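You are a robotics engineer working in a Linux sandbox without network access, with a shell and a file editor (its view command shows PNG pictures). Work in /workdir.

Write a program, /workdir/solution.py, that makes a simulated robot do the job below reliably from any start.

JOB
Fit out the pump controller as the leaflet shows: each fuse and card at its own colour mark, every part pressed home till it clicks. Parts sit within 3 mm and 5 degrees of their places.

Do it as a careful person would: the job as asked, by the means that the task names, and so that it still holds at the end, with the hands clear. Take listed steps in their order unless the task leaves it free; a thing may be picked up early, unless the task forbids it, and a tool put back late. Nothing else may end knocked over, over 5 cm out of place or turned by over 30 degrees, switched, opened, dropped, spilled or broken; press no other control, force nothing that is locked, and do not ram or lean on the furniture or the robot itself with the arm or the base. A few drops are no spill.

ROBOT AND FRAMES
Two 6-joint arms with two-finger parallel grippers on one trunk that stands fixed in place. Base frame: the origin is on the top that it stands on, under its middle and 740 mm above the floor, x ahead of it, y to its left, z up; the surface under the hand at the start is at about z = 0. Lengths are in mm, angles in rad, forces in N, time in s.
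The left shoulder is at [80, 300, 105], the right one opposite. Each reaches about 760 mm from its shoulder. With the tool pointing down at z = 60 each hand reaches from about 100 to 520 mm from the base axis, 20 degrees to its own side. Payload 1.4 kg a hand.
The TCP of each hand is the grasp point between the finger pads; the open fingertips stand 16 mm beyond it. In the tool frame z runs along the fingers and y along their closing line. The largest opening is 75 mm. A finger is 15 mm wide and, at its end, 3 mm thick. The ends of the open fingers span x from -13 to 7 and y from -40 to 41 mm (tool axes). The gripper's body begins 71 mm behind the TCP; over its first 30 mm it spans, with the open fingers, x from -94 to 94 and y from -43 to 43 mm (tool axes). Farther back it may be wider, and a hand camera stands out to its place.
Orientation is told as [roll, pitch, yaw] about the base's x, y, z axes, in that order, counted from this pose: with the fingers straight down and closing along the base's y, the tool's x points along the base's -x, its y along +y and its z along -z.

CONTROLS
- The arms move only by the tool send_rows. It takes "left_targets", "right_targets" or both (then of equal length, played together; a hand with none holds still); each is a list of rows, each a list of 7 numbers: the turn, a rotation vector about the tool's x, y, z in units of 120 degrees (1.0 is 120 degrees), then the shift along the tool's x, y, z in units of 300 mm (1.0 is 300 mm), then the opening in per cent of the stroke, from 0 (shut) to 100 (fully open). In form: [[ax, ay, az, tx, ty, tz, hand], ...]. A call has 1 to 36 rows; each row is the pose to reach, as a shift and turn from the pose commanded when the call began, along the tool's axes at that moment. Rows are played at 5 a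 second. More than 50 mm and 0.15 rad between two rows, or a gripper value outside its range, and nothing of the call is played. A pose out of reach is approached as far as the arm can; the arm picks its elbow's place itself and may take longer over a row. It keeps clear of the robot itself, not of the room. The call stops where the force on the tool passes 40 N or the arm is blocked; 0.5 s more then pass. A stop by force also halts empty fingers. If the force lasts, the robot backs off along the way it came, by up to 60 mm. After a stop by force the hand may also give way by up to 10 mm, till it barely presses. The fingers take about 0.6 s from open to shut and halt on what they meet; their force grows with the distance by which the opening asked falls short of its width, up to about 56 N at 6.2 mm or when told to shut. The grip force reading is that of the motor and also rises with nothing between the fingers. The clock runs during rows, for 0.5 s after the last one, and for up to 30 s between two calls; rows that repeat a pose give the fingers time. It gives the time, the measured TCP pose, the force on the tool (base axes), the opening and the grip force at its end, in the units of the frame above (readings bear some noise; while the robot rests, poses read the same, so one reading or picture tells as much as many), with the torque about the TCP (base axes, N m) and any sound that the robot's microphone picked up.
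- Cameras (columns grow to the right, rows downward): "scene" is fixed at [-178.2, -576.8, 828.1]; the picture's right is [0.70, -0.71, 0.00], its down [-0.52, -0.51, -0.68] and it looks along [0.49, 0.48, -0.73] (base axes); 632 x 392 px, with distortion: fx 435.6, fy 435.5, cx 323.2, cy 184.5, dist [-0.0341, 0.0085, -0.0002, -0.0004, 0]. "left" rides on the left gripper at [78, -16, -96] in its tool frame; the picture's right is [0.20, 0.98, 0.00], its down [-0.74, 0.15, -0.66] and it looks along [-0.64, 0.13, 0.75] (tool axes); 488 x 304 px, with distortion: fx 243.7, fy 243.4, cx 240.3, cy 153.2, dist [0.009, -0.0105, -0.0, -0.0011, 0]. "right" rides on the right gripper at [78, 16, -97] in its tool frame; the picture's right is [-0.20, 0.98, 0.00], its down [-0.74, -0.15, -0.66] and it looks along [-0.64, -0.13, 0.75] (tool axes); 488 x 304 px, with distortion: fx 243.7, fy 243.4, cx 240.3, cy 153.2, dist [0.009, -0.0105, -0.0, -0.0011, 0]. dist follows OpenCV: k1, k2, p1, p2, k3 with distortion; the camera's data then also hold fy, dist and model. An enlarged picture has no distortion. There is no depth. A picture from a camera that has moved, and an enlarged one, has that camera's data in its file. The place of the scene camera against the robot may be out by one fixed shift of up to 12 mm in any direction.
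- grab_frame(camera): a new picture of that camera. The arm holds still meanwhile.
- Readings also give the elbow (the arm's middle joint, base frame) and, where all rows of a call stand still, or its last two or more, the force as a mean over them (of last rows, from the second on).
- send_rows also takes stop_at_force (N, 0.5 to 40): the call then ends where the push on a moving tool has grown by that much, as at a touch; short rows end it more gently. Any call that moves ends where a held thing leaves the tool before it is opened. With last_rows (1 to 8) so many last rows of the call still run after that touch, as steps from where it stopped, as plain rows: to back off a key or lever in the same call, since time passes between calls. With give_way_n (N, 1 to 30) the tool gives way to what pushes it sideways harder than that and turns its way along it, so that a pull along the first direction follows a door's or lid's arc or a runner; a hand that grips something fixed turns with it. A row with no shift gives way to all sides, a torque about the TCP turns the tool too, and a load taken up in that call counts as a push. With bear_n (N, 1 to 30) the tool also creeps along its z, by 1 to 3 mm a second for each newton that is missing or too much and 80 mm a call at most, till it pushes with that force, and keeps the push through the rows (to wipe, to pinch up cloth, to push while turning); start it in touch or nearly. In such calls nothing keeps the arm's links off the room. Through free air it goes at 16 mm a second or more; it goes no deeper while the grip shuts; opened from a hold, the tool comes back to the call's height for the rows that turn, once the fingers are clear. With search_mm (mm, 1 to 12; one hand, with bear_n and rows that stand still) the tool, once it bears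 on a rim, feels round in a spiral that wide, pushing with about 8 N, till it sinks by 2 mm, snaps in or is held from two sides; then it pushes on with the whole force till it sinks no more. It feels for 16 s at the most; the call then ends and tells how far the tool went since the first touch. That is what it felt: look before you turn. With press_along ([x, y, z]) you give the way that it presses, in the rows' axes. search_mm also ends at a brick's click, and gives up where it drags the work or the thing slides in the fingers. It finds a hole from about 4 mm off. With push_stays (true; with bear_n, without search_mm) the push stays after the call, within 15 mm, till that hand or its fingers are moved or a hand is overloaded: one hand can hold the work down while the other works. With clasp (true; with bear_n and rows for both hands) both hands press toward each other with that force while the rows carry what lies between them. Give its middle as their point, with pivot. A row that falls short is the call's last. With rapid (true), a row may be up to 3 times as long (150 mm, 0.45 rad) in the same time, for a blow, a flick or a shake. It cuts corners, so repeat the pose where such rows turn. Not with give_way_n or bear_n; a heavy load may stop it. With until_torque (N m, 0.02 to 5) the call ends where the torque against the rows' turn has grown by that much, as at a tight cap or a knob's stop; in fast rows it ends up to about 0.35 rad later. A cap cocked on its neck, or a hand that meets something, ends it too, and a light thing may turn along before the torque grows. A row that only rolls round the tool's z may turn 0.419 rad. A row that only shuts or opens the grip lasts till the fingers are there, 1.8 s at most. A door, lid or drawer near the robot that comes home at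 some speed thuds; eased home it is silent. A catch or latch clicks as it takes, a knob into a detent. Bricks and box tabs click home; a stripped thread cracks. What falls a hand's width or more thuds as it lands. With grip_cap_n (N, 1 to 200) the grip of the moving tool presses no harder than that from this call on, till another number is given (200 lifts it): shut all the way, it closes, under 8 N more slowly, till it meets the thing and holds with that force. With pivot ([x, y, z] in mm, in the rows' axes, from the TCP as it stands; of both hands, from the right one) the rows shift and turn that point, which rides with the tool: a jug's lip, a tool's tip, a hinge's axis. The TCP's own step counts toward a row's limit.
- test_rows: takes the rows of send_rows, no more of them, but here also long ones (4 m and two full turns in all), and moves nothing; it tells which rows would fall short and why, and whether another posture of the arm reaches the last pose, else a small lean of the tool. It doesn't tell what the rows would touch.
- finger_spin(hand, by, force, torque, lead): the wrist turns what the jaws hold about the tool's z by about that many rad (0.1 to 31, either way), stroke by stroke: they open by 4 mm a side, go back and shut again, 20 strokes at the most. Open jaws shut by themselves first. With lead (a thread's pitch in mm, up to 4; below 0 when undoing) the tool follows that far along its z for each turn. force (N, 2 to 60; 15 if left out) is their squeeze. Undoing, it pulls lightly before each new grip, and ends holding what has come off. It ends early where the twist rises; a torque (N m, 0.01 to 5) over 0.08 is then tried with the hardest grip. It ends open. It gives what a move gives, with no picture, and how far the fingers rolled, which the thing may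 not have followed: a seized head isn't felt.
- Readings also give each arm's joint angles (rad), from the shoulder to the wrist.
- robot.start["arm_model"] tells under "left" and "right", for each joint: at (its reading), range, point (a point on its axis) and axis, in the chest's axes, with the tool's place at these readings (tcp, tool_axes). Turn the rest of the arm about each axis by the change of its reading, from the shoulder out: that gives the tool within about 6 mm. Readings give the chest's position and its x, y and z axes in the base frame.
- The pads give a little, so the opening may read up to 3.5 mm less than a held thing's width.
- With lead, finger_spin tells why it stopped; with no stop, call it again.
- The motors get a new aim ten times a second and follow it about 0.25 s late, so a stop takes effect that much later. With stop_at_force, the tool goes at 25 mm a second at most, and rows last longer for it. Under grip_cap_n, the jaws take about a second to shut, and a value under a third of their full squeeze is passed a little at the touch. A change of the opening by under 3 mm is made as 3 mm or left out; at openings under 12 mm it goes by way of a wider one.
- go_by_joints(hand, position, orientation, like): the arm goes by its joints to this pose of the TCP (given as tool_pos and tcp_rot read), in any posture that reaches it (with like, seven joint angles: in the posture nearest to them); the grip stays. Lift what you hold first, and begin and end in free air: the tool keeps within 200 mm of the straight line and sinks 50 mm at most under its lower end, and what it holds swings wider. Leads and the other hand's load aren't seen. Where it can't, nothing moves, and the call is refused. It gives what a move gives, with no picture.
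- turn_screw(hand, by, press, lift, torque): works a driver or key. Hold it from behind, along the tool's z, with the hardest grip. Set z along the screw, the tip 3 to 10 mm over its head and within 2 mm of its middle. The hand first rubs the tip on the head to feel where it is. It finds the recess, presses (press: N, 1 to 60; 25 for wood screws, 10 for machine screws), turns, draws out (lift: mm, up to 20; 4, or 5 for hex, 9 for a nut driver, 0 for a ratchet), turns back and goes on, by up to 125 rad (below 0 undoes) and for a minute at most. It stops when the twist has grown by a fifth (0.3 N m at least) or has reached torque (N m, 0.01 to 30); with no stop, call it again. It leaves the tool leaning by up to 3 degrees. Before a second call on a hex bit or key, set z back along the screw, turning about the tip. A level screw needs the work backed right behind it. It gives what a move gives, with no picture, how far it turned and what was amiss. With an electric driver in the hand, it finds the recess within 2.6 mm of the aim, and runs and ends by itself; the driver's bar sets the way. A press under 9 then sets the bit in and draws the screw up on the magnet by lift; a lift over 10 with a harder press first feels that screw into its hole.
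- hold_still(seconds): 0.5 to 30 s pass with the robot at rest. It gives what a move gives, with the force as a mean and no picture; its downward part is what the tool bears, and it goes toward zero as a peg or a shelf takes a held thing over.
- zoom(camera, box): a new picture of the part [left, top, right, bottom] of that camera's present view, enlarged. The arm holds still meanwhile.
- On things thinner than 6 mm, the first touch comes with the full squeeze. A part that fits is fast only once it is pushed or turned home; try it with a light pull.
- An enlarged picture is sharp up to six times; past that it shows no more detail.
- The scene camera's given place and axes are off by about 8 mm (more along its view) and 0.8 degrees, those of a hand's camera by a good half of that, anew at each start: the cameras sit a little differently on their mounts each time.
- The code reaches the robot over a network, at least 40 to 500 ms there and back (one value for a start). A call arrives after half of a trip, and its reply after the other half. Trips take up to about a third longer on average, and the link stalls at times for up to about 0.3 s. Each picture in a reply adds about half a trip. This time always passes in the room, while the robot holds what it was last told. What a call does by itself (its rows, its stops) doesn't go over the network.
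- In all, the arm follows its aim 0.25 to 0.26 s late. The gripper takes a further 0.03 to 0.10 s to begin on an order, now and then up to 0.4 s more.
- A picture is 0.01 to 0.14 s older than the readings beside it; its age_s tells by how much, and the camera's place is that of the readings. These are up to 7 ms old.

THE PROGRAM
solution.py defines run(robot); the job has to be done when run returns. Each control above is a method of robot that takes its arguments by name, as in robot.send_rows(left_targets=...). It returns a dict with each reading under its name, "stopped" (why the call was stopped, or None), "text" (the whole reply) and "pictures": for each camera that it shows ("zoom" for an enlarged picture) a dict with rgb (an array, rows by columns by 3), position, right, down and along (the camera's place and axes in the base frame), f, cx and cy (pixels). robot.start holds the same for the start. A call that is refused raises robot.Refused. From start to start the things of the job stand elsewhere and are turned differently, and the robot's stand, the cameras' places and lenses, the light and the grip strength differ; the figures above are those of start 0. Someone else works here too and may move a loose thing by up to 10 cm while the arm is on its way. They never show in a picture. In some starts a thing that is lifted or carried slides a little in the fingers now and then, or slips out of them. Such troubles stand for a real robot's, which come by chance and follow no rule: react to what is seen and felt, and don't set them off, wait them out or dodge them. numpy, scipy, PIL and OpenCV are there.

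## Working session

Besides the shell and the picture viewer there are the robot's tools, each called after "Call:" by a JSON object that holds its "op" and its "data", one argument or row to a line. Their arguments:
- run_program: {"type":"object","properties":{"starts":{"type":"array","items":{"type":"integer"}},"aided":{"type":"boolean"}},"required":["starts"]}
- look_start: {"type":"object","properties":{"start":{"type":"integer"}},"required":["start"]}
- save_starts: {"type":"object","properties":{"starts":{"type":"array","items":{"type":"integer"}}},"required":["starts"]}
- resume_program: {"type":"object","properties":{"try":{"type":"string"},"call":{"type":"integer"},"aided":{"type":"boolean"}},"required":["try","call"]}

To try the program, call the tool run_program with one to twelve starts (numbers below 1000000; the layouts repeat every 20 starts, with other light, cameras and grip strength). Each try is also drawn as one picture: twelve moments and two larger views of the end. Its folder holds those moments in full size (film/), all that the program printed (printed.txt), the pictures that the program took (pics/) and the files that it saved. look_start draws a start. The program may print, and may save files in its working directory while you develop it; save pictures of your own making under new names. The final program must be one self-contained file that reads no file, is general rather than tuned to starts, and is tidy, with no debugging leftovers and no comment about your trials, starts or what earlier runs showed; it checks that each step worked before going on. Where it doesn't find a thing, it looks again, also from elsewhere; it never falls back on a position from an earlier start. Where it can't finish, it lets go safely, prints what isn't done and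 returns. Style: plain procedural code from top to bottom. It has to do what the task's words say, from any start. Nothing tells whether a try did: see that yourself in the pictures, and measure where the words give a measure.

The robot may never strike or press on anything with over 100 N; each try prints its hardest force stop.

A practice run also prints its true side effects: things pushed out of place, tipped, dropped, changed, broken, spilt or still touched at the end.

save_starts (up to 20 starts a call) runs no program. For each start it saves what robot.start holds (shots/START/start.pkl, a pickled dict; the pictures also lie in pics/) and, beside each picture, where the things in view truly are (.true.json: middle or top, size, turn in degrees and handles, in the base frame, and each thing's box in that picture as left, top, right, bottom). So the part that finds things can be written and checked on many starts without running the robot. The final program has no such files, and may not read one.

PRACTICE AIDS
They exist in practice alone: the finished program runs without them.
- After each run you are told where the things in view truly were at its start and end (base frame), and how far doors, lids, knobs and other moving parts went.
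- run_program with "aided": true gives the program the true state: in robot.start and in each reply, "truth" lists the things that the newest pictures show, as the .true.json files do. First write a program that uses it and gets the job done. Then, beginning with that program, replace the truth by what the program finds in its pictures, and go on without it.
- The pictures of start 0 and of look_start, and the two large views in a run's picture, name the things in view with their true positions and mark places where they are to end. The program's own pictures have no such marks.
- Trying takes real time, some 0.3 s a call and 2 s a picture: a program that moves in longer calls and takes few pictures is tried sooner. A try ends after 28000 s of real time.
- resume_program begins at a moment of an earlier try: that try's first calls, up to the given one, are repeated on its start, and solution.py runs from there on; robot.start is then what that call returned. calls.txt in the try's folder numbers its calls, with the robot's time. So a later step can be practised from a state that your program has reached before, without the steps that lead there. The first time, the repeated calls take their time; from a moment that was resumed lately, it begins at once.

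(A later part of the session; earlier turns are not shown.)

```bash
cd /workdir; cat src/j_grasp.py src/l_plan.py
```

```text
# ---------------------------------------------------------------- ways to hold a part
# A grasp is the tool's pose in the part's frame, with the width between the pads and a measure of how firm it is.

def section(model, axis):
    """Points across a part, where it begins and ends there along an axis, whether those faces may be gripped, and their spacing."""
    step = max(0.8, model["size"].max() / 45)
    lo, hi = model["lo"][model["hard"]], model["hi"][model["hard"]]
    sturdy = (lo[:, 2] >= 0) | (model["kind"] == "plug")
    counts = np.where(np.arange(3) == axis, 1, np.round(model["size"] / step)).astype(int)
    ticks = [middle + ((np.arange(n) + 0.5) / n - 0.5) * size for middle, size, n in zip(model["middle"], model["size"], counts)]
    points = np.stack(np.meshgrid(*ticks), -1).reshape(-1, 3) * (np.arange(3) != axis)
    swell = np.maximum(step - (hi - lo), 0) / 2
    inside = np.delete((points[:, None] > lo - swell) & (points[:, None] < hi + swell), axis, 2).all(2)
    begin, end = np.where(inside, lo[:, axis], 1e3), np.where(inside, hi[:, axis], -1e3)
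    keep = inside.any(1)
    return points[keep], begin.min(1)[keep], end.max(1)[keep], (sturdy[begin.argmin(1)] & sturdy[end.argmax(1)])[keep], step


def pad_contacts(model, cut, axes, places):
    """For a tool that is turned one way, at several places: the width that it shuts to, where it touches and how firmly."""
    points, begin, end, sturdy, step = cut
    flat = (points @ axes)[:, ::2]
    dx, dz = flat[:, 0] - places[:, :1], flat[:, 1] - places[:, 2:]
    back, front, _ = finger_section(dz)
    inside = np.minimum(np.minimum((dx - back) * 0.75, front - dx), 16 - dz)
    low = np.where(inside > -1.0, begin, 1e3).min(1)
    high = np.where(inside > -1.0, end, -1e3).max(1)
    touch = (inside > 0.6) & (dz > -3) & sturdy & (begin < low[:, None] + 0.45) & (end > high[:, None] - 0.45)
    share = touch / np.maximum(touch.sum(1, keepdims=True), 1)
    contact = share @ points + np.abs(axes[:, 1]) * ((low + high) / 2)[:, None]
    scatter = np.einsum("nk,ki,kj->nij", share, flat, flat, optimize=True) - (share @ flat)[:, None] * (share @ flat)[..., None]
    narrow = np.sqrt(12 * np.maximum(np.linalg.eigvalsh(scatter)[:, 0], 0) + step ** 2)
    lever = np.linalg.norm(contact - model["middle"], axis=1) / np.linalg.norm(model["size"])
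    firm = (np.minimum(touch.sum(1) * step ** 2 / 70, 1) * np.minimum(narrow / 4.5, 1)) ** 0.5 * (1 - 0.4 * lever)
    return dict(width=high - low, contact=contact, firm=firm)


@functools.lru_cache(None)
def grasps(kind):
    model, found = next(model for model in MODELS.values() if model["kind"] == kind), []
    for axis in range(3):
        cut = section(model, axis)
        for sign, angle in itertools.product((-1, 1), range(0, 360, 15)):
            closing = np.eye(3)[axis] * sign
            ahead = turn(closing * angle * DEG) @ np.eye(3)[axis - 1]
            axes = np.array([np.cross(closing, ahead), closing, ahead]).T
            x, _, z = (cut[0] @ axes).T
            sideways = np.linspace(x.min() - 1, x.max() + 1, 9) - 1
            depths = z.min() - 16 + np.arange(2.8, min(np.ptp(z) + 5, 25), 0.6 if np.ptp(z) < 8 else 1.4)
            places = np.array(list(itertools.product(sideways, [0], depths)))
            table = pad_contacts(model, cut, axes, places)
            table["T"] = np.array([pose(axes, place) for place in places @ axes.T + table["contact"] * np.abs(closing)])
            found.append(some(table, table["firm"] > 0.25))
    return {key: np.concatenate([table[key] for table in found]).astype(np.float32) for key in found[0]}


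def held_grasp(arm):
    """The grasp that an arm has on its part, as a table of one."""
    model, T = arm["part"]["model"], inverse(arm["in_hand"])
    axis = np.abs(T[:3, 1]).argmax()
    closing = np.eye(3)[axis] * np.sign(T[axis, 1])
    axes = turn(np.cross(T[:3, 1], closing)) @ T[:3, :3]
    table = pad_contacts(model, section(model, axis), axes, T[None, :3, 3] @ axes)
    return dict(table, T=T[None], width=np.array([arm["width"] + 0.8]))


RELIEF_SPAN = 130
HAND_DISTANCE = np.linalg.norm(HAND_SKIN * (1, 0, 1) - TIP, axis=1)


def relief(things, place):
    """The heights round a place on a 1 mm grid, in layers that are widened by 0, 1, 2 ... mm."""
    far, side = 20000.0, 2 * RELIEF_SPAN + 1
    camera = pose(DOWN, (place[0], place[1], far))
    x, y = np.mgrid[-RELIEF_SPAN:RELIEF_SPAN + 1, -RELIEF_SPAN:RELIEF_SPAN + 1].reshape(2, -1)
    hits = [cast(dict(f=far, c=np.zeros(2)), placed(things, camera), chunk) for chunk in np.array_split(np.c_[-x, y] * 1.0, 12)]
    layers = [np.maximum(far - np.concatenate([hit["depth"] for hit in hits]), 0).reshape(side, side).astype(np.float32)]
    for radius in range(22):
        layers.append(cv2.dilate(layers[-1], cv2.getStructuringElement((cv2.MORPH_RECT, cv2.MORPH_CROSS)[radius % 3 > 0], (3, 3))))
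    return dict(layers=np.array(layers), corner=np.asarray(place[:2]) - RELIEF_SPAN)


def elbow_room(heights, tools, shut, wide):
    """For tool poses: by how many mm (up to 5) the hand may stray sideways as it comes in and shuts; -1 if it collides."""
    room = np.full(len(tools), 5)
    extra = np.clip((HAND_DISTANCE - 15) * 0.17, 0, 17).astype(int)
    lift = 0.2 + 0.07 * np.maximum(HAND_DISTANCE - 8, 0)
    for width, back in ((wide, 0), (shut, 0), ((shut + wide) / 2, 0), (wide, 9), (wide, 22)):
        live = np.flatnonzero(room >= 0)
        points = apply(tools[live], hand_points(width[live]) - back * EZ)
        i, j = np.moveaxis(np.clip(points[..., :2] - heights["corner"] + 0.5, 0, 2 * RELIEF_SPAN).astype(int), -1, 0)
        above = points[..., 2] - lift
        free = sum((above > heights["layers"][extra + radius, i, j]).all(1).astype(int) for radius in range(6))
        room[live] = np.minimum(room[live], free - 1)
    return room
# ---------------------------------------------------------------- planning
# A plan is a chain of grasps by alternate arms: the first takes the part up, the last presses it home.

STAND_OFF, OPEN_BY, LET_GO_BY = 30.0, 9.0, 5.0
ROOM_COST = np.array([2.5, 1.1, 0.5, 0.2, 0.05, 0, np.inf])


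def holder_of(job, part):
    return next((arm for arm in job["arms"].values() if arm["part"] is part), None)


def surroundings(job, part, place):
    fixed = [(LINK_MASKS[0], base_pose(arm, arm["state"])) for arm in job["arms"].values()]
    return relief([(KIT, np.eye(4)), (STAND_MASK, job["stand"])] + fixed + other_parts(job, part), place)


def reach_costs(arm, tools, before):
    """How awkward it is for an arm to come to tool poses from others; infinite where it cannot."""
    q = posture(arm, tools)
    room, cost = joint_room(q), np.full(len(q), np.inf)
    room[room > 0.04] = np.minimum(room[room > 0.04], joint_room(posture(arm, before[room > 0.04])) + 0.03)
    ok = room > 0.04
    free, own = room_gap(arm, q[ok]) - 8, own_gap(arm, q[ok]) - 8
    cost[ok] = np.where((free > 0) & (own > 0), 0.04 / room[ok] + np.exp(-np.abs(free) / 8) + 4 * np.exp(-np.abs(own) / 14), np.inf)
    return cost


def grudge(part, arm, table, task):
    """The cost of grasps like those that have failed at a task before."""
    return sum(1.5 * (name == arm["name"] and failed_at == task) * (np.einsum("nij,ij->n", table["T"][:, :3, :3], T[:3, :3]) > 2.75)
               for failed_at, name, T in part["failures"])


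def with_room(heights, table, tools, costs, open_by):
    """Add to the arms' costs what the lack of room round the hand is worth."""
    ok = np.isfinite(np.min(list(costs.values()), 0))
    room = np.full(len(ok), -1)
    room[ok] = elbow_room(heights, tools[ok], table["width"][ok], table["width"][ok] + open_by)
    return {name: cost + ROOM_COST[room] for name, cost in costs.items()}, room


def pick_stages(job, part, table):
    """For each arm: the grasps with which it can take up a lying part, with their costs."""
    table = some(table, table["T"][:, :3, 2] @ part["T"][2, :3] < -0.62)
    tools = part["T"] @ table["T"]
    own = (np.arccos(np.clip(-tools[:, 2, 2], -1, 1)) / (40 * DEG)) ** 2 + 2.5 * (1 - table["firm"])
    costs = {name: own + reach_costs(arm, tools, tools @ shift(0, 0, -STAND_OFF)) + grudge(part, arm, table, "pick")
             for name, arm in job["arms"].items()}
    costs, room = with_room(surroundings(job, part, apply(part["T"], part["model"]["middle"])), table, tools, costs, 6)
    return {name: some(dict(table, cost=cost, room=room), np.isfinite(cost)) for name, cost in costs.items()}


def seat_stages(job, part, seat, heights, table, margin):
    """For each arm: the grasps with which it can press a part home, with their costs and the seats that go with them."""
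    table = some(table, table["T"][:, 2, 2] < -0.75)
    aside = np.linalg.norm(np.cross(table["contact"] * (1, 1, 0), table["T"][:, :3, 1]), axis=1)
    own = (np.arccos(np.clip(-table["T"][:, 2, 2], -1, 1)) / (24 * DEG)) ** 2 + 3.5 * (1 - table["firm"]) + (aside / 5) ** 2
    own[table["firm"] < 0.25] = np.inf
    found, twins = [], seat @ np.array(part["model"]["twins"])
    for twin in twins:
        tools = twin @ table["T"]
        costs = {name: own + reach_costs(arm, tools, shift(0, 0, 25) @ tools) + grudge(part, arm, table, "seat")
                 for name, arm in job["arms"].items()}
        found.append(with_room(heights, table, shift(0, 0, -margin) @ tools, costs, LET_GO_BY)[0])
    costs = {name: np.array([each[name] for each in found]) for name in SIDES}
    return {name: some(dict(table, cost=cost.min(0), seat=twins[cost.argmin(0)]), np.isfinite(cost.min(0))) for name, cost in costs.items()}


def meeting_costs(first, second, middle, barred):
    """For each pair of grasps: how awkward it is for two hands to hold a part with them at once."""
    relative = np.float32(inverse(second["T"])[None] @ first["T"][:, None])
    ok = (relative[..., 2, 2] < 0.6) & (relative[..., 2, 2] > -0.9)
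    for R in barred:
        ok &= np.einsum("abij,ij->ab", relative[..., :3, :3], R) < 2.85
    i, j = np.nonzero(ok)
    clear = np.full(len(i), 9.0)
    for near, far in ((0, 8), (8, 16), (16, 35), (35, 999)):
        chosen = (HAND_DISTANCE >= near) & (HAND_DISTANCE < far)
        for swapped in (False, True):
            widths = (first["width"][i, None], second["width"][j, None])[::-1 if swapped else 1]
            sweep = (widths[0] + OPEN_BY * (HAND_SKIN[chosen, 1] != 0))[..., None].astype(np.float32)
            points = apply(inverse(relative[i, j]) if swapped else relative[i, j], HAND_SKIN[chosen] + HAND_SPREAD[chosen] * sweep / 2)
            gaps = (hand_gap if far > 35 else finger_gap)(points, widths[1], widths[1] + OPEN_BY)
            clear = np.minimum(clear, (gaps - 0.06 * HAND_DISTANCE[chosen]).min(1))
            i, j, clear = i[clear > 0.8], j[clear > 0.8], clear[clear > 0.8]
    eyes = second["T"][j, :3] @ (78, 0, -96 - STAND_OFF, 1)
    sight = apply(inverse(first["T"][i]), middle + unit(eyes - middle)[:, None] * np.array([[12], [25], [50], [85]]))
    hidden = hand_gap(sight, first["width"][i, None], first["width"][i, None]).min(1) < 2
    costs = np.full(ok.shape, np.inf)
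    costs[i, j] = 1 + 3 * np.exp((0.8 - clear) / 1.3) + 0.8 * hidden + np.minimum(relative[i, j, 2, 2], 0) ** 2
    return costs


def meeting_place(job, holds, middle):
    """A pose of the part in the air at which two arms can hold it with their grasps, or None."""
    chance, best = job["chance"], None
    for count in (9000, 400):
        P = np.tile(np.eye(4), (count, 1, 1))
        if best is None:
            P[:, :3, :3] = Rotation.from_quat(chance.normal(size=(count, 4))).as_matrix()
            P[:, :3, 3] = apply(job["stand"], chance.uniform((160, -110, 95), (300, 110, 220), (count, 3)))
        else:
            P[1:, :3, :3] = Rotation.from_rotvec(chance.normal(0, 0.15, (count - 1, 3))).as_matrix()
            P[1:, :3, 3] = chance.normal(0, 18, (count - 1, 3))
            P = best @ P
        cost = P[:, 2, 3] / 90 + np.maximum(P[:, 0, 3] + 130, 0) / 80 + np.maximum(-170 - P[:, 0, 3], 0) / 20
        for arm, grasp in holds:
            tools = P @ shift(-middle) @ grasp["T"]
            cost = cost + 2 * reach_costs(arm, tools, tools @ shift(0, 0, -STAND_OFF - 25))
            low = (tools[:, 2, :3] @ hand_points(grasp["width"] + OPEN_BY).T).min(1) + tools[:, 2, 3]
            keep = np.isfinite(cost) & (np.minimum(low, P[:, 2, 3] - 15) > TRAVEL_HEIGHT + 4)
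            P, cost = P[keep], cost[keep]
        apart = arms_gap(*(item for arm, grasp in holds for item in (arm, posture(arm, P @ shift(-middle) @ grasp["T"]))))
        if not (apart > 12).any():
            return None
        best = P[np.where(apart > 12, cost + np.exp(-np.abs(apart - 12) / 10), np.inf).argmin()]
    return best @ shift(-middle)


def cheapest_chain(stages, picks, middle, barred):
    """The cheapest way through some of the grasps of each stage."""
    total, links = stages[0][1]["cost"][picks[0]], []
    for k in range(1, len(stages)):
        live = np.flatnonzero(np.isfinite(total))
        if len(live) == 0:
            return np.inf, None
        costs = meeting_costs(some(stages[k - 1][1], picks[k - 1][live]), some(stages[k][1], picks[k]), middle, barred[stages[k][0]])
        costs += total[live, None]
        links.append(live[costs.argmin(0)])
        total = costs.min(0) + stages[k][1]["cost"][picks[k]]
    chain = [total.argmin()]
    for link in links[::-1]:
        chain.insert(0, link[chain[0]])
    return total.min(), [pick[i] for pick, i in zip(picks, chain)]


def find_chain(job, stages, middle, limit):
    """A cheap chain through the stages whose handovers the arms can reach, as its cost and steps; None if over the limit."""
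    def drawn(table, count):
        return np.argsort(table["cost"] - 0.8 * job["chance"].gumbel(size=len(table["cost"])))[:count]

    barred = {name: [] for name in SIDES}
    for _ in range(5):
        picks = [drawn(table, 70 if k in (0, len(stages) - 1) else 700 // len(stages)) for k, (_, table) in enumerate(stages)]
        cost, chain = cheapest_chain(stages, picks, middle, barred)
        if not np.isfinite(cost):
            continue
        for k in list(range(len(stages)))[::-1] * 2:
            picks = [np.r_[i, drawn(table, 1200 if n == k else 2)] for n, (i, (_, table)) in enumerate(zip(chain, stages))]
            cost, chain = cheapest_chain(stages, picks, middle, barred)
        if cost > limit:
            return None
        steps = [dict(some(table, i), arm=job["arms"][name]) for (name, table), i in zip(stages, chain)]
        for giver, taker in zip(steps, steps[1:]):
            taker["meeting"] = meeting_place(job, [(giver["arm"], giver), (taker["arm"], taker)], middle)
            if taker["meeting"] is None:
                barred[taker["arm"]["name"]].append((inverse(taker["T"]) @ giver["T"])[:3, :3])
                break
        else:
            return cost, steps
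    return None


def make_plan(job, part, seat):
    """The cheapest chain of grasps from where a part lies or is held to its seat, or None."""
    model, holder = part["model"], holder_of(job, part)
    table, heights = grasps(model["kind"]), surroundings(job, part, seat[:3, 3])
    ends = seat_stages(job, part, seat, heights, table, 1.2)
    between = dict(table, cost=2.5 * (1 - table["firm"]))
    starts = {holder["name"]: dict(held_grasp(holder), cost=np.zeros(1))} if holder else pick_stages(job, part, table)
    best = np.inf, None
    for name, start in starts.items():
        direct = seat_stages(job, part, seat, heights, dict(start, first=start["cost"]), 0 if holder else 1.2)[name]
        if len(direct["cost"]) and (direct["cost"] + direct["first"]).min() < best[0]:
            i = (direct["cost"] + direct["first"]).argmin()
            best = direct["cost"][i] + direct["first"][i], [dict(some(direct, i), arm=job["arms"][name])]
    for handovers, (name, start) in itertools.product((1, 2, 3), starts.items()):
        names = [name, other_arm(job, job["arms"][name])["name"]] * 2
        stages = list(zip(names, [start] + [between] * (handovers - 1) + [ends[names[handovers]]]))
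        if all(len(table["cost"]) for _, table in stages) and sum(table["cost"].min() for _, table in stages) + 1.6 * handovers < best[0]:
            best = find_chain(job, stages, model["middle"], best[0]) or best
    note("plan", part["name"], best[0], *[(step["arm"]["name"], "xyz"[np.abs(step["T"][:3, 1]).argmax()], round(float(step["firm"]), 2), round(float(step["cost"]), 1)) for step in best[1] or []])
    return best[1]


def any_pick(job, part):
    """The easiest way to take a part up, wherever it may lead; None if there is none."""
    steps = [dict(some(table, table["cost"].argmin()), arm=job["arms"][name])
             for name, table in pick_stages(job, part, grasps(part["model"]["kind"])).items() if len(table["cost"])]
    return min(steps, key=lambda step: step["cost"], default=None)
```

```bash
cd /workdir; cat src/m_work.py src/n_seat.py src/z_main.py
```

```text
# ---------------------------------------------------------------- taking up, handing over and putting down

def span_of(model):
    return np.linalg.norm(model["size"]) * 1.05 + 8


def doubt_of(angle, distance):
    return np.linalg.inv(information(angle, distance))


def follow_part(view, model, T, doubt, wider):
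    """Track a part; if that fails or it has gone far, try with more doubt."""
    fit = track(view, model, T, doubt)
    step = departure(T, fit["seen"], model["middle"])
    if fit["support"] < 0.38 or fit["colour"] < 0.8 or step @ np.linalg.solve(doubt, step) > 9:
        second = track(view, model, T, wider)
        if second["score"] > fit["score"] - 0.03 * abs(fit["score"]):
            fit = second
    snap("track", view, model, fit["seen"])
    return fit


def clamped(arm):
    """The held part's pose in the tool's frame, laid flat between the pads."""
    T, axis, contact = arm["in_hand"], arm["closing"], arm["contact"]
    T = about(apply(T, contact), np.cross(T[:3, axis] * np.sign(T[1, axis]), EY)) @ T
    return shift(0, -apply(T, contact)[1], 0) @ T


def grip(job, arm, part, T, step):
    """Shut the fingers on a part that has this pose. False, with the fingers open again, if the width tells of a miss."""
    in_hand, opening = inverse(tool_pose(arm)) @ T, arm["opening"]
    set_fingers(job, arm, 0)
    note("shut", arm["width"], step["width"])
    if arm["width"] < 0.3 or abs(arm["width"] + 0.8 - step["width"]) > 1.7:
        set_fingers(job, arm, opening)
        return False
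    arm.update(part=part, in_hand=in_hand, closing=np.abs(step["T"][:3, 1]).argmax(), contact=step["contact"], held_width=arm["width"])
    arm["in_hand"] = clamped(arm)
    return True


def look_in_hand(job, arm, slack):
    """Measure how a part sits in the hand, where it may have slid by about so many mm. False if it is gone or cannot be made out."""
    part = arm["part"]
    if part is None:
        return False
    model, arm["in_hand"] = part["model"], clamped(arm)
    T, to_part = part_pose(job, part), np.kron(np.eye(2), arm["in_hand"][:3, :3].T)
    view = photograph(job, arm, apply(T, model["middle"]), span_of(model) + 2 * slack, [part], fix=False)
    doubts = [to_part @ np.diag(np.square([1.2 * DEG, 3.5 * mm * DEG, 1.2 * DEG, mm, 0.5, mm])) @ to_part.T for mm in (slack, 4)]
    fit = follow_part(view, model, T, *doubts)
    note("in hand", fit["support"], fit["colour"], fit["count"], to_part.T @ departure(T, fit["T"], model["middle"]) / ([DEG] * 3 + [1] * 3), arm["width"] - arm["held_width"])
    arm.update(in_hand=inverse(tool_pose(arm)) @ fit["T"], hand_doubt=fit["doubt"])
    return fit["support"] > 0.2 and fit["colour"] > 0 and abs(arm["width"] - arm["held_width"]) < 2.5


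def blame(part, task, step):
    part["failures"].append((task, step["arm"]["name"], step["T"]))


def pick(job, part, step):
    """Take a part up. A last look from just above tells whether it still lies as it did."""
    arm, model = step["arm"], part["model"]
    if not travel(job, arm, posture(arm, part["T"] @ step["T"] @ shift(0, 0, -STAND_OFF)), step["width"] + 6 + step["room"]):
        note("no way to pick")
        blame(part, "pick", step)
        return False
    before = part["T"]
    view = photograph(job, arm, part["place"], span_of(model) + 35, [part])
    fit = follow_part(view, model, before, doubt_of(2, 1.2 if view["fixed"] else 2.5), doubt_of(7, 4))
    note("before pick", fit["support"], fit["colour"], departure(before, fit["T"], model["middle"]) / ([DEG] * 3 + [1] * 3))
    if fit["colour"] < 0.3 or fit["support"] < 0.22:
        part["doubts"] += 1
        if part["doubts"] > 1:
            blame(part, "pick", step)
        return False
    settle(part, fit["T"], view["camera"][:3, 3])
    goal = part["T"] @ step["T"]
    distance, angle = gap(before, part["T"], model["middle"])
    if distance > 6 or angle > 10:
        return False
    tips = apply(goal, hand_points(step["width"])[HAND_SKIN[:, 2] > 10])
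    clearance = (tips[:, 2] - ground(tips)).min()
    goal = shift(0, 0, -0.6 - min(clearance, 0) if -3 < clearance < 1.5 else 0) @ goal
    note("pick", arm["name"], step["room"], clearance, goal[:3, 2], goal[:3, 3])
    held = creep(job, arm, goal, (26, 14, 6)) and grip(job, arm, part, part["T"], step)
    rise(job, arm, 40)
    if not held:
        blame(part, "pick", step)
    return held


def hand_over(job, part, giving, taking):
    """Pass a part to the other hand. False if the giver still has it, or nobody."""
    giver, taker, model = giving["arm"], taking["arm"], part["model"]
    planned = giver["in_hand"]
    if not (travel(job, giver, posture(giver, taking["meeting"] @ inverse(planned))) and look_in_hand(job, giver, 1)):
        return False
    if max(np.divide(gap(inverse(planned), inverse(giver["in_hand"]), TIP), (2.2, 6))) > 1:
        return False
    goal = part_pose(job, part) @ taking["T"]
    if not travel(job, taker, posture(taker, goal @ shift(0, 0, -STAND_OFF - 22)), taking["width"] + OPEN_BY) or giver["part"] is None:
        note("no way to take")
        return False
    T, held = part_pose(job, part), False
    glide(job, taker, T @ taking["T"] @ shift(0, 0, -STAND_OFF))
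    view = photograph(job, taker, apply(T, model["middle"]), span_of(model) + 18, [part], fix=False)
    fit = follow_part(view, model, T, giver["hand_doubt"] + doubt_of(1.2, 2), doubt_of(4, 4.5))
    note("to take", fit["support"], fit["colour"], fit["count"], np.kron(np.eye(2), T[:3, :3]) @ departure(T, fit["T"], model["middle"]) / ([DEG] * 3 + [1] * 3))
    if fit["support"] > 0.2 and fit["colour"] > 0:
        giver_was = tool_pose(giver)
        if creep(job, taker, fit["T"] @ taking["T"], (26, 14, 6)) and giver["part"] is part:
            note("giver pushed", *gap(giver_was, tool_pose(giver), TIP))
            held = grip(job, taker, part, tool_pose(giver) @ inverse(giver_was) @ fit["T"], taking)
    leaver = giver if held else taker
    if held:
        giver["part"] = None
        set_fingers(job, giver, giver["held_width"] + 0.8 + OPEN_BY)
    glide(job, leaver, tool_pose(leaver) @ shift(0, 0, -STAND_OFF - 22), pace=0.2)
    park(job, leaver)
    return held


def put_down(job, arm):
    """Lay the held part on a free place, on one of its faces if the hand allows."""
    part, spots = arm["part"], bench_spots() * (1, 1, 0)
    model, size = part["model"], np.linalg.norm(part["model"]["size"]) / 2
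    raised_boxes = some(GROUND, GROUND["hi"][:, 2] > MAT_TOP + 1)
    free = box_gap(spots[:, None] + 10 * EZ, raised_boxes["lo"], raised_boxes["hi"]).min(1)
    for other, T in other_parts(job, part):
        free = np.minimum(free, np.linalg.norm(spots[:, None, :2] - apply(T, other["skin"])[:, :2], axis=2).min(1))
    rim = np.abs(box_gap(spots + 4 * EZ, GROUND["lo"][0] - 1e3 * EZ, GROUND["hi"][0] + 1e3 * EZ))
    out = np.linalg.norm(spots - arm["base"][:3, 3], axis=1)
    cost = 3 * np.exp(np.minimum((size + 5 - np.minimum(free, rim + 12)) / 10, 9)) + np.abs(out - 310) / 60 + np.abs(spots[:, 1]) / 400
    turns = [facing(side * axis).T for axis in np.eye(3) for side in (1, -1)] + [DOWN @ arm["in_hand"][:3, :3]]
    options = []
    for spot, (k, R), yaw in itertools.product(np.argsort(cost)[:8], enumerate(turns), range(0, 360, 30)):
        T = pose(turn(yaw * DEG * EZ) @ R, spots[spot]) @ shift(-model["middle"])
        tool = T @ inverse(arm["in_hand"])
        floor, lowest = ground(spots[spot:spot + 1])[0], lowest_point(arm, tool)
        drop = apply(T, model["skin"])[:, 2].min() - lowest
        if tool[2, 2] < -0.6:
            options.append((cost[spot] + drop / 3 + 2 * (1 + tool[2, 2]) + (k == 6), shift(0, 0, floor - lowest + 0.5) @ tool))
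    tools = np.array([tool for _, tool in options])
    costs = np.array([cost for cost, _ in options]) + reach_costs(arm, tools, shift(0, 0, 35) @ tools)
    for i in np.argsort(costs)[:15:3]:
        if arm["part"] is part and np.isfinite(costs[i]) and travel(job, arm, posture(arm, shift(0, 0, 25) @ tools[i])):
            photograph(job, arm)
            glide(job, arm, shift(0, 0, 8) @ tools[i])
            glide(job, arm, tools[i])
            let_go(job, arm, 12)
            note("put down", part["name"], part["place"], i)
            return True
    return arm["part"] is None


def let_go(job, arm, by):
    part = arm["part"]
    if part is not None:
        T = part_pose(job, part)
        part.update(T=T, place=apply(T, part["model"]["middle"]))
        arm["part"] = None
    set_fingers(job, arm, arm["held_width"] + 0.8 + by)
    rise(job, arm, 45)
# ---------------------------------------------------------------- pressing home

def pin_tips(model):
    """The outermost tips of a part's pins, in its own frame."""
    pins = model["lo"][:, 2] < -1
    low, high = model["lo"][pins].min(0), model["hi"][pins].max(0)
    return np.array([(x, y, low[2]) for x in (low[0], high[0]) for y in (low[1], high[1])])


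def call_watcher(job, arm, seat):
    """Bring the other arm to where its camera sees the held part's pins from the side. True if it is there."""
    watcher, part = other_arm(job, arm), arm["part"]
    model, T, tool = part["model"], part_pose(job, part), tool_pose(arm)
    things = [(KIT, np.eye(4)), (hand_mask(round(arm["width"]), 1.0), tool), (LINK_MASKS[3], tool), (LINK_MASKS[4], tool)] + other_parts(job, part)
    own = unit((T[:3, 3] - apply(tool, arm["mount"][:3, 3])) * (1, 1, 0))
    cost = 3 * (SIGHT_LINES @ own) ** 2 - 1.5 * SIGHT_LINES[:, 2] - 7 * shown_shares(things, model, T, model["skin"])
    ways = np.array([arm["q"], posture(arm, shift(0, 0, 45) @ tool), posture(arm, shift(0, 0, -25) @ tool)])
    tried = 0
    for _, q, way in viewpoints(job, T[:3, 3], {watcher["name"]: cost})[:60]:
        hidden = np.linalg.norm(balls(arm, arm["q"])[:12] - T[:3, 3] + way * np.arange(60, 201, 20)[:, None, None], axis=2) < BALL_RADII[:12] + 10
        if tried < 3 and not hidden.any() and path_gap(arm, dict(watcher, q=q, width=0, opening=0), ways).min() > min(8, path_gap(arm, dict(watcher, q=tucked(0)), ways).min() - 0.1):
            tried += 1
            if travel(job, watcher, q, 0):
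                note("watcher", way, way @ own)
                return True
    return False


def watch(job, arm, seat):
    """Mend the held part's pose by the other hand's picture of it and its socket."""
    part = arm["part"]
    model, T = part["model"], part_pose(job, part)
    view = photograph(job, other_arm(job, arm), T[:3, 3], span_of(model) + 30, [part])
    fit = track(view, model, T, arm["hand_doubt"] + doubt_of(0.4, 0.6))
    snap("watch", view, model, fit["seen"])
    note("watched", view["fixed"], fit["support"], fit["colour"], fit["count"], departure(T, fit["T"], pin_tips(model).mean(0)) / ([DEG] * 3 + [1] * 3))
    if view["fixed"] and fit["support"] > 0.3 and fit["colour"] > 0.2:
        arm["in_hand"] = inverse(tool_pose(arm)) @ fit["T"]


def land(job, arm, target, within):
    """Bring the held part down to a pose from just above, again and again till its pins arrive closely enough."""
    tips = pin_tips(arm["part"]["model"])
    for count in range(9):
        now = tool_pose(arm) @ arm["in_hand"]
        step = departure(now, target, tips.mean(0))
        aim = nudge(now, step * (1 if count == 0 or np.linalg.norm(step[3:]) > 2 else 0.65), tips.mean(0)) @ inverse(arm["in_hand"])
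        path = [tool_pose(arm) @ pose(place=tool_pose(arm)[2, :3] * max(0, 5 + step[5]))] + [shift(0, 0, height) @ aim for height in (6, 5, 3, 1.3, 0)]
        if send(job, arm, inverse(forward(arm["q"])) @ forward(np.array([posture(arm, T) for T in path])))["stopped"] or arm["part"] is None:
            return False
        miss = apply(tool_pose(arm) @ arm["in_hand"], tips) - apply(target, tips)
        note("land", miss.mean(0), np.linalg.norm(miss[:, :2], axis=1).max())
        if np.linalg.norm(miss[:, :2], axis=1).max() < within + 0.07 * count and miss[:, 2].mean() < 1.5:
            break
    return True


def bear_down(job, arm, force):
    """Press straight down. True if something clicked."""
    down = -tool_pose(arm)[2, :3]
    return "snap" in send(job, arm, [np.eye(4)] * 10, bear_n=force, press_along=down.tolist()).get("heard", "")


def ease_off(job, arm):
    """A touch makes the arm give up its push, so that later moves start from where it truly is."""
    down = -tool_pose(arm)[2, :3]
    return "snap" in send(job, arm, [shift(down * depth) for depth in (2, 4, 6, 8, 10)], stop_at_force=2).get("heard", "")


def seat_error(job, arm, part, seat):
    """A part's departure from its seat as a hand's camera shows it, or None if it does not show there."""
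    model = part["model"]
    view = photograph(job, arm, apply(seat, model["middle"]), span_of(model) + 30, [part])
    fit = follow_part(view, model, seat @ shift(0, 0, 0.5), np.diag(np.square([2 * DEG, 2 * DEG, DEG, 0.4, 0.4, 2])), doubt_of(4, 3))
    note("seated?", part["name"], fit["support"], fit["colour"], departure(seat, fit["T"], np.zeros(3)) / ([DEG] * 3 + [1] * 3))
    return departure(seat, fit["T"], np.zeros(3)) if fit["colour"] > 0 else None


def insert(job, part, step):
    """Press the held part into its socket and let go of it. False if it is still held, or lost."""
    arm, seat, model = step["arm"], step["seat"], part["model"]
    length, watched = -model["lo"][:, 2].min(), None
    if not travel(job, arm, posture(arm, shift(0, 0, length + 18) @ seat @ inverse(arm["in_hand"]))):
        note("no way to the seat")
        return False
    for attempt in range(7):
        planned = arm["in_hand"]
        if attempt == 0:
            photograph(job, arm, seat[:3, 3], 130, [part])
        if not look_in_hand(job, arm, 1) or gap(planned, arm["in_hand"])[1] > 12:
            return False
        glide(job, arm, shift(0, 0, length + 12) @ seat @ inverse(arm["in_hand"]))
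        glide(job, arm, shift(0, 0, length + 5) @ seat @ inverse(arm["in_hand"]))
        photograph(job, arm, seat[:3, 3], 110, [part])
        if watched is None and arm["part"] is part:
            watched = call_watcher(job, arm, seat)
        if arm["part"] is None:
            return False
        if watched:
            watch(job, arm, seat)
        aside = job["chance"].normal(0, 0.25 * min(attempt, 4) * (attempt > 1), 2)
        if not land(job, arm, shift(*aside, length + 0.3) @ seat, 0.6):
            return False
        clicked = bear_down(job, arm, 23)
        height = (tool_pose(arm) @ arm["in_hand"])[2, 3] - seat[2, 3]
        note("PUSH", part["name"], attempt, clicked, departure(seat, tool_pose(arm) @ arm["in_hand"], np.zeros(3)) / ([DEG] * 3 + [1] * 3), aside)
        if not clicked and height < length - 5:
            clicked = bear_down(job, arm, 31)
            note("HARDER", clicked, (tool_pose(arm) @ arm["in_hand"])[2, 3] - seat[2, 3])
        clicked |= ease_off(job, arm)
        height = (tool_pose(arm) @ arm["in_hand"])[2, 3] - seat[2, 3]
        note("eased", height, clicked)
        if height < (3 if clicked else 0.5):
            let_go(job, arm, LET_GO_BY)
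            error = seat_error(job, arm, part, seat)
            part["home"] = clicked and error is not None and error[5] < 2.6
            part["T"] = seat if part["home"] or error is None else nudge(seat, error, np.zeros(3))
            return True
        for _ in range(3):
            height = (tool_pose(arm) @ arm["in_hand"])[2, 3] - seat[2, 3]
            if height < length + 4:
                rise(job, arm, length + 9 - height)
    return False


def stands_in(part, seat):
    """Whether a part's pins are in this socket."""
    errors = [departure(seat @ twin, part["T"], np.zeros(3)) for twin in part["model"]["twins"]]
    return any(np.linalg.norm(error[:3]) < 9 * DEG and np.linalg.norm(error[3:5]) < 2 and error[5] < -part["model"]["lo"][:, 2].min() - 1.5 for error in errors)


def press_top(job, part, seat):
    """Press a part that stands in its socket home with the shut fingertips."""
    top = apply(seat, part["model"]["hi"][:, 2].max() * EZ)
    leans = [(0, 0)] + [(lean, way) for lean in (15, 28) for way in range(0, 360, 45)]
    tools = np.array([pose(turn(lean * DEG * turn(way * DEG * EZ) @ EX) @ turn(yaw * DEG * EZ) @ DOWN, top) @ shift(-1.5, 0, -16)
                      for lean, way in leans for yaw in range(0, 360, 30)])
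    room = elbow_room(surroundings(job, part, top), shift(0, 0, -1) @ tools, np.zeros(len(tools)), np.zeros(len(tools)))
    costs = {name: reach_costs(arm, tools, shift(0, 0, 30) @ tools) + 20 * (1 + tools[:, 2, 2]) + ROOM_COST[room] for name, arm in job["arms"].items()}
    arm = job["arms"][min(costs, key=lambda name: costs[name].min())]
    tool = tools[costs[arm["name"]].argmin()]
    if not np.isfinite(costs[arm["name"]].min()) or not travel(job, arm, posture(arm, shift(0, 0, 30) @ tool), 0):
        return
    photograph(job, arm, top, 130)
    for height in (16, 10, 7):
        glide(job, arm, shift(0, 0, height) @ tool)
    clicked = bear_down(job, arm, 8) | bear_down(job, arm, 28) | ease_off(job, arm)
    height = (tool_pose(arm) @ inverse(tool))[:3] @ np.r_[top, 1] - top
    rise(job, arm, 50)
    error = seat_error(job, arm, part, seat)
    note("pressed top", clicked, height)
    part["home"] = error is not None and (error[5] < 2.6 and clicked or error[5] < 1.5 and height[2] < 1.5 and np.linalg.norm(height[:2]) < 5)
    part["T"] = seat if part["home"] or error is None else nudge(seat, error, np.zeros(3))
# ---------------------------------------------------------------- the job

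TRIES = 7


def free_seats(job, part):
    taken = [other["T"][:3, 3] for other in job["parts"] if other["home"] and other["name"] == part["name"]]
    return [seat for seat in seats(part["name"]) if all(np.linalg.norm(seat[:3, 3] - place) > 5 for place in taken)]


def carry_home(job, part, seat):
    """Bring a held part to its seat, through as many hands as it takes. If that fails, it is laid down."""
    for _ in range(9):
        arm = holder_of(job, part)
        plan = arm and look_in_hand(job, arm, 1.5) and (make_plan(job, part, seat) or make_plan(job, part, seat))
        if not plan:
            break
        if len(plan) > 1:
            hand_over(job, part, plan[0], plan[1])
        elif insert(job, part, plan[0]):
            return
        else:
            blame(part, "seat", plan[0])
            park(job, other_arm(job, arm))
            break
    if holder_of(job, part):
        put_down(job, holder_of(job, part))


def try_part(job, part):
    """One try at fitting a part, from wherever it lies now."""
    part["tries"] += 1
    note("TRY", part["name"], part["tries"])
    if not holder_of(job, part) and not find_part(job, part):
        part["tries"] += 2
        return
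    free = free_seats(job, part)
    if not holder_of(job, part) and not any(stands_in(part, seat) for seat in free):
        plan = make_plan(job, part, free[0]) or make_plan(job, part, free[0])
        step = plan[0] if plan else any_pick(job, part)
        if not (step and pick(job, part, step)):
            return
    if holder_of(job, part):
        carry_home(job, part, free[0])
    for seat in free:
        if not part["home"] and not holder_of(job, part) and part["T"] is not None and stands_in(part, seat):
            press_top(job, part, seat)
    note("RESULT", part["name"], part["home"])


def fit_parts(job):
    """Go through the leaflet's steps. Within a step, what lies on top goes first and what gave trouble goes last."""
    def rank(part):
        return part["tries"], 0 if part["T"] is None else -apply(part["T"], part["model"]["middle"])[2]

    for kind in dict.fromkeys(MODELS[name]["kind"] for name in ORDER):
        if kind == "cooler" and not job["parts"][ORDER.index("processor")]["home"]:
            continue
        while waiting := [part for part in job["parts"] if part["model"]["kind"] == kind and not part["home"] and part["tries"] < TRIES]:
            try_part(job, min(waiting, key=rank))


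def run(robot):
    job = new_job(robot)
    if not calibrate(job):
        print("Not done: the controller was not found; nothing was touched.")
        return
    spots = bench_spots()
    spot_parts(job, sweep(job, spots[(np.abs(spots[:, :2]) > (70, 130)).any(1)], 2))
    fit_parts(job)
    for arm in job["arms"].values():
        if arm["part"] is not None:
            put_down(job, arm)
        park(job, arm)
    left = [part["name"] for part in job["parts"] if not part["home"]]
    print("Not fitted: " + ", ".join(left) if left else "All parts are fitted.")
```

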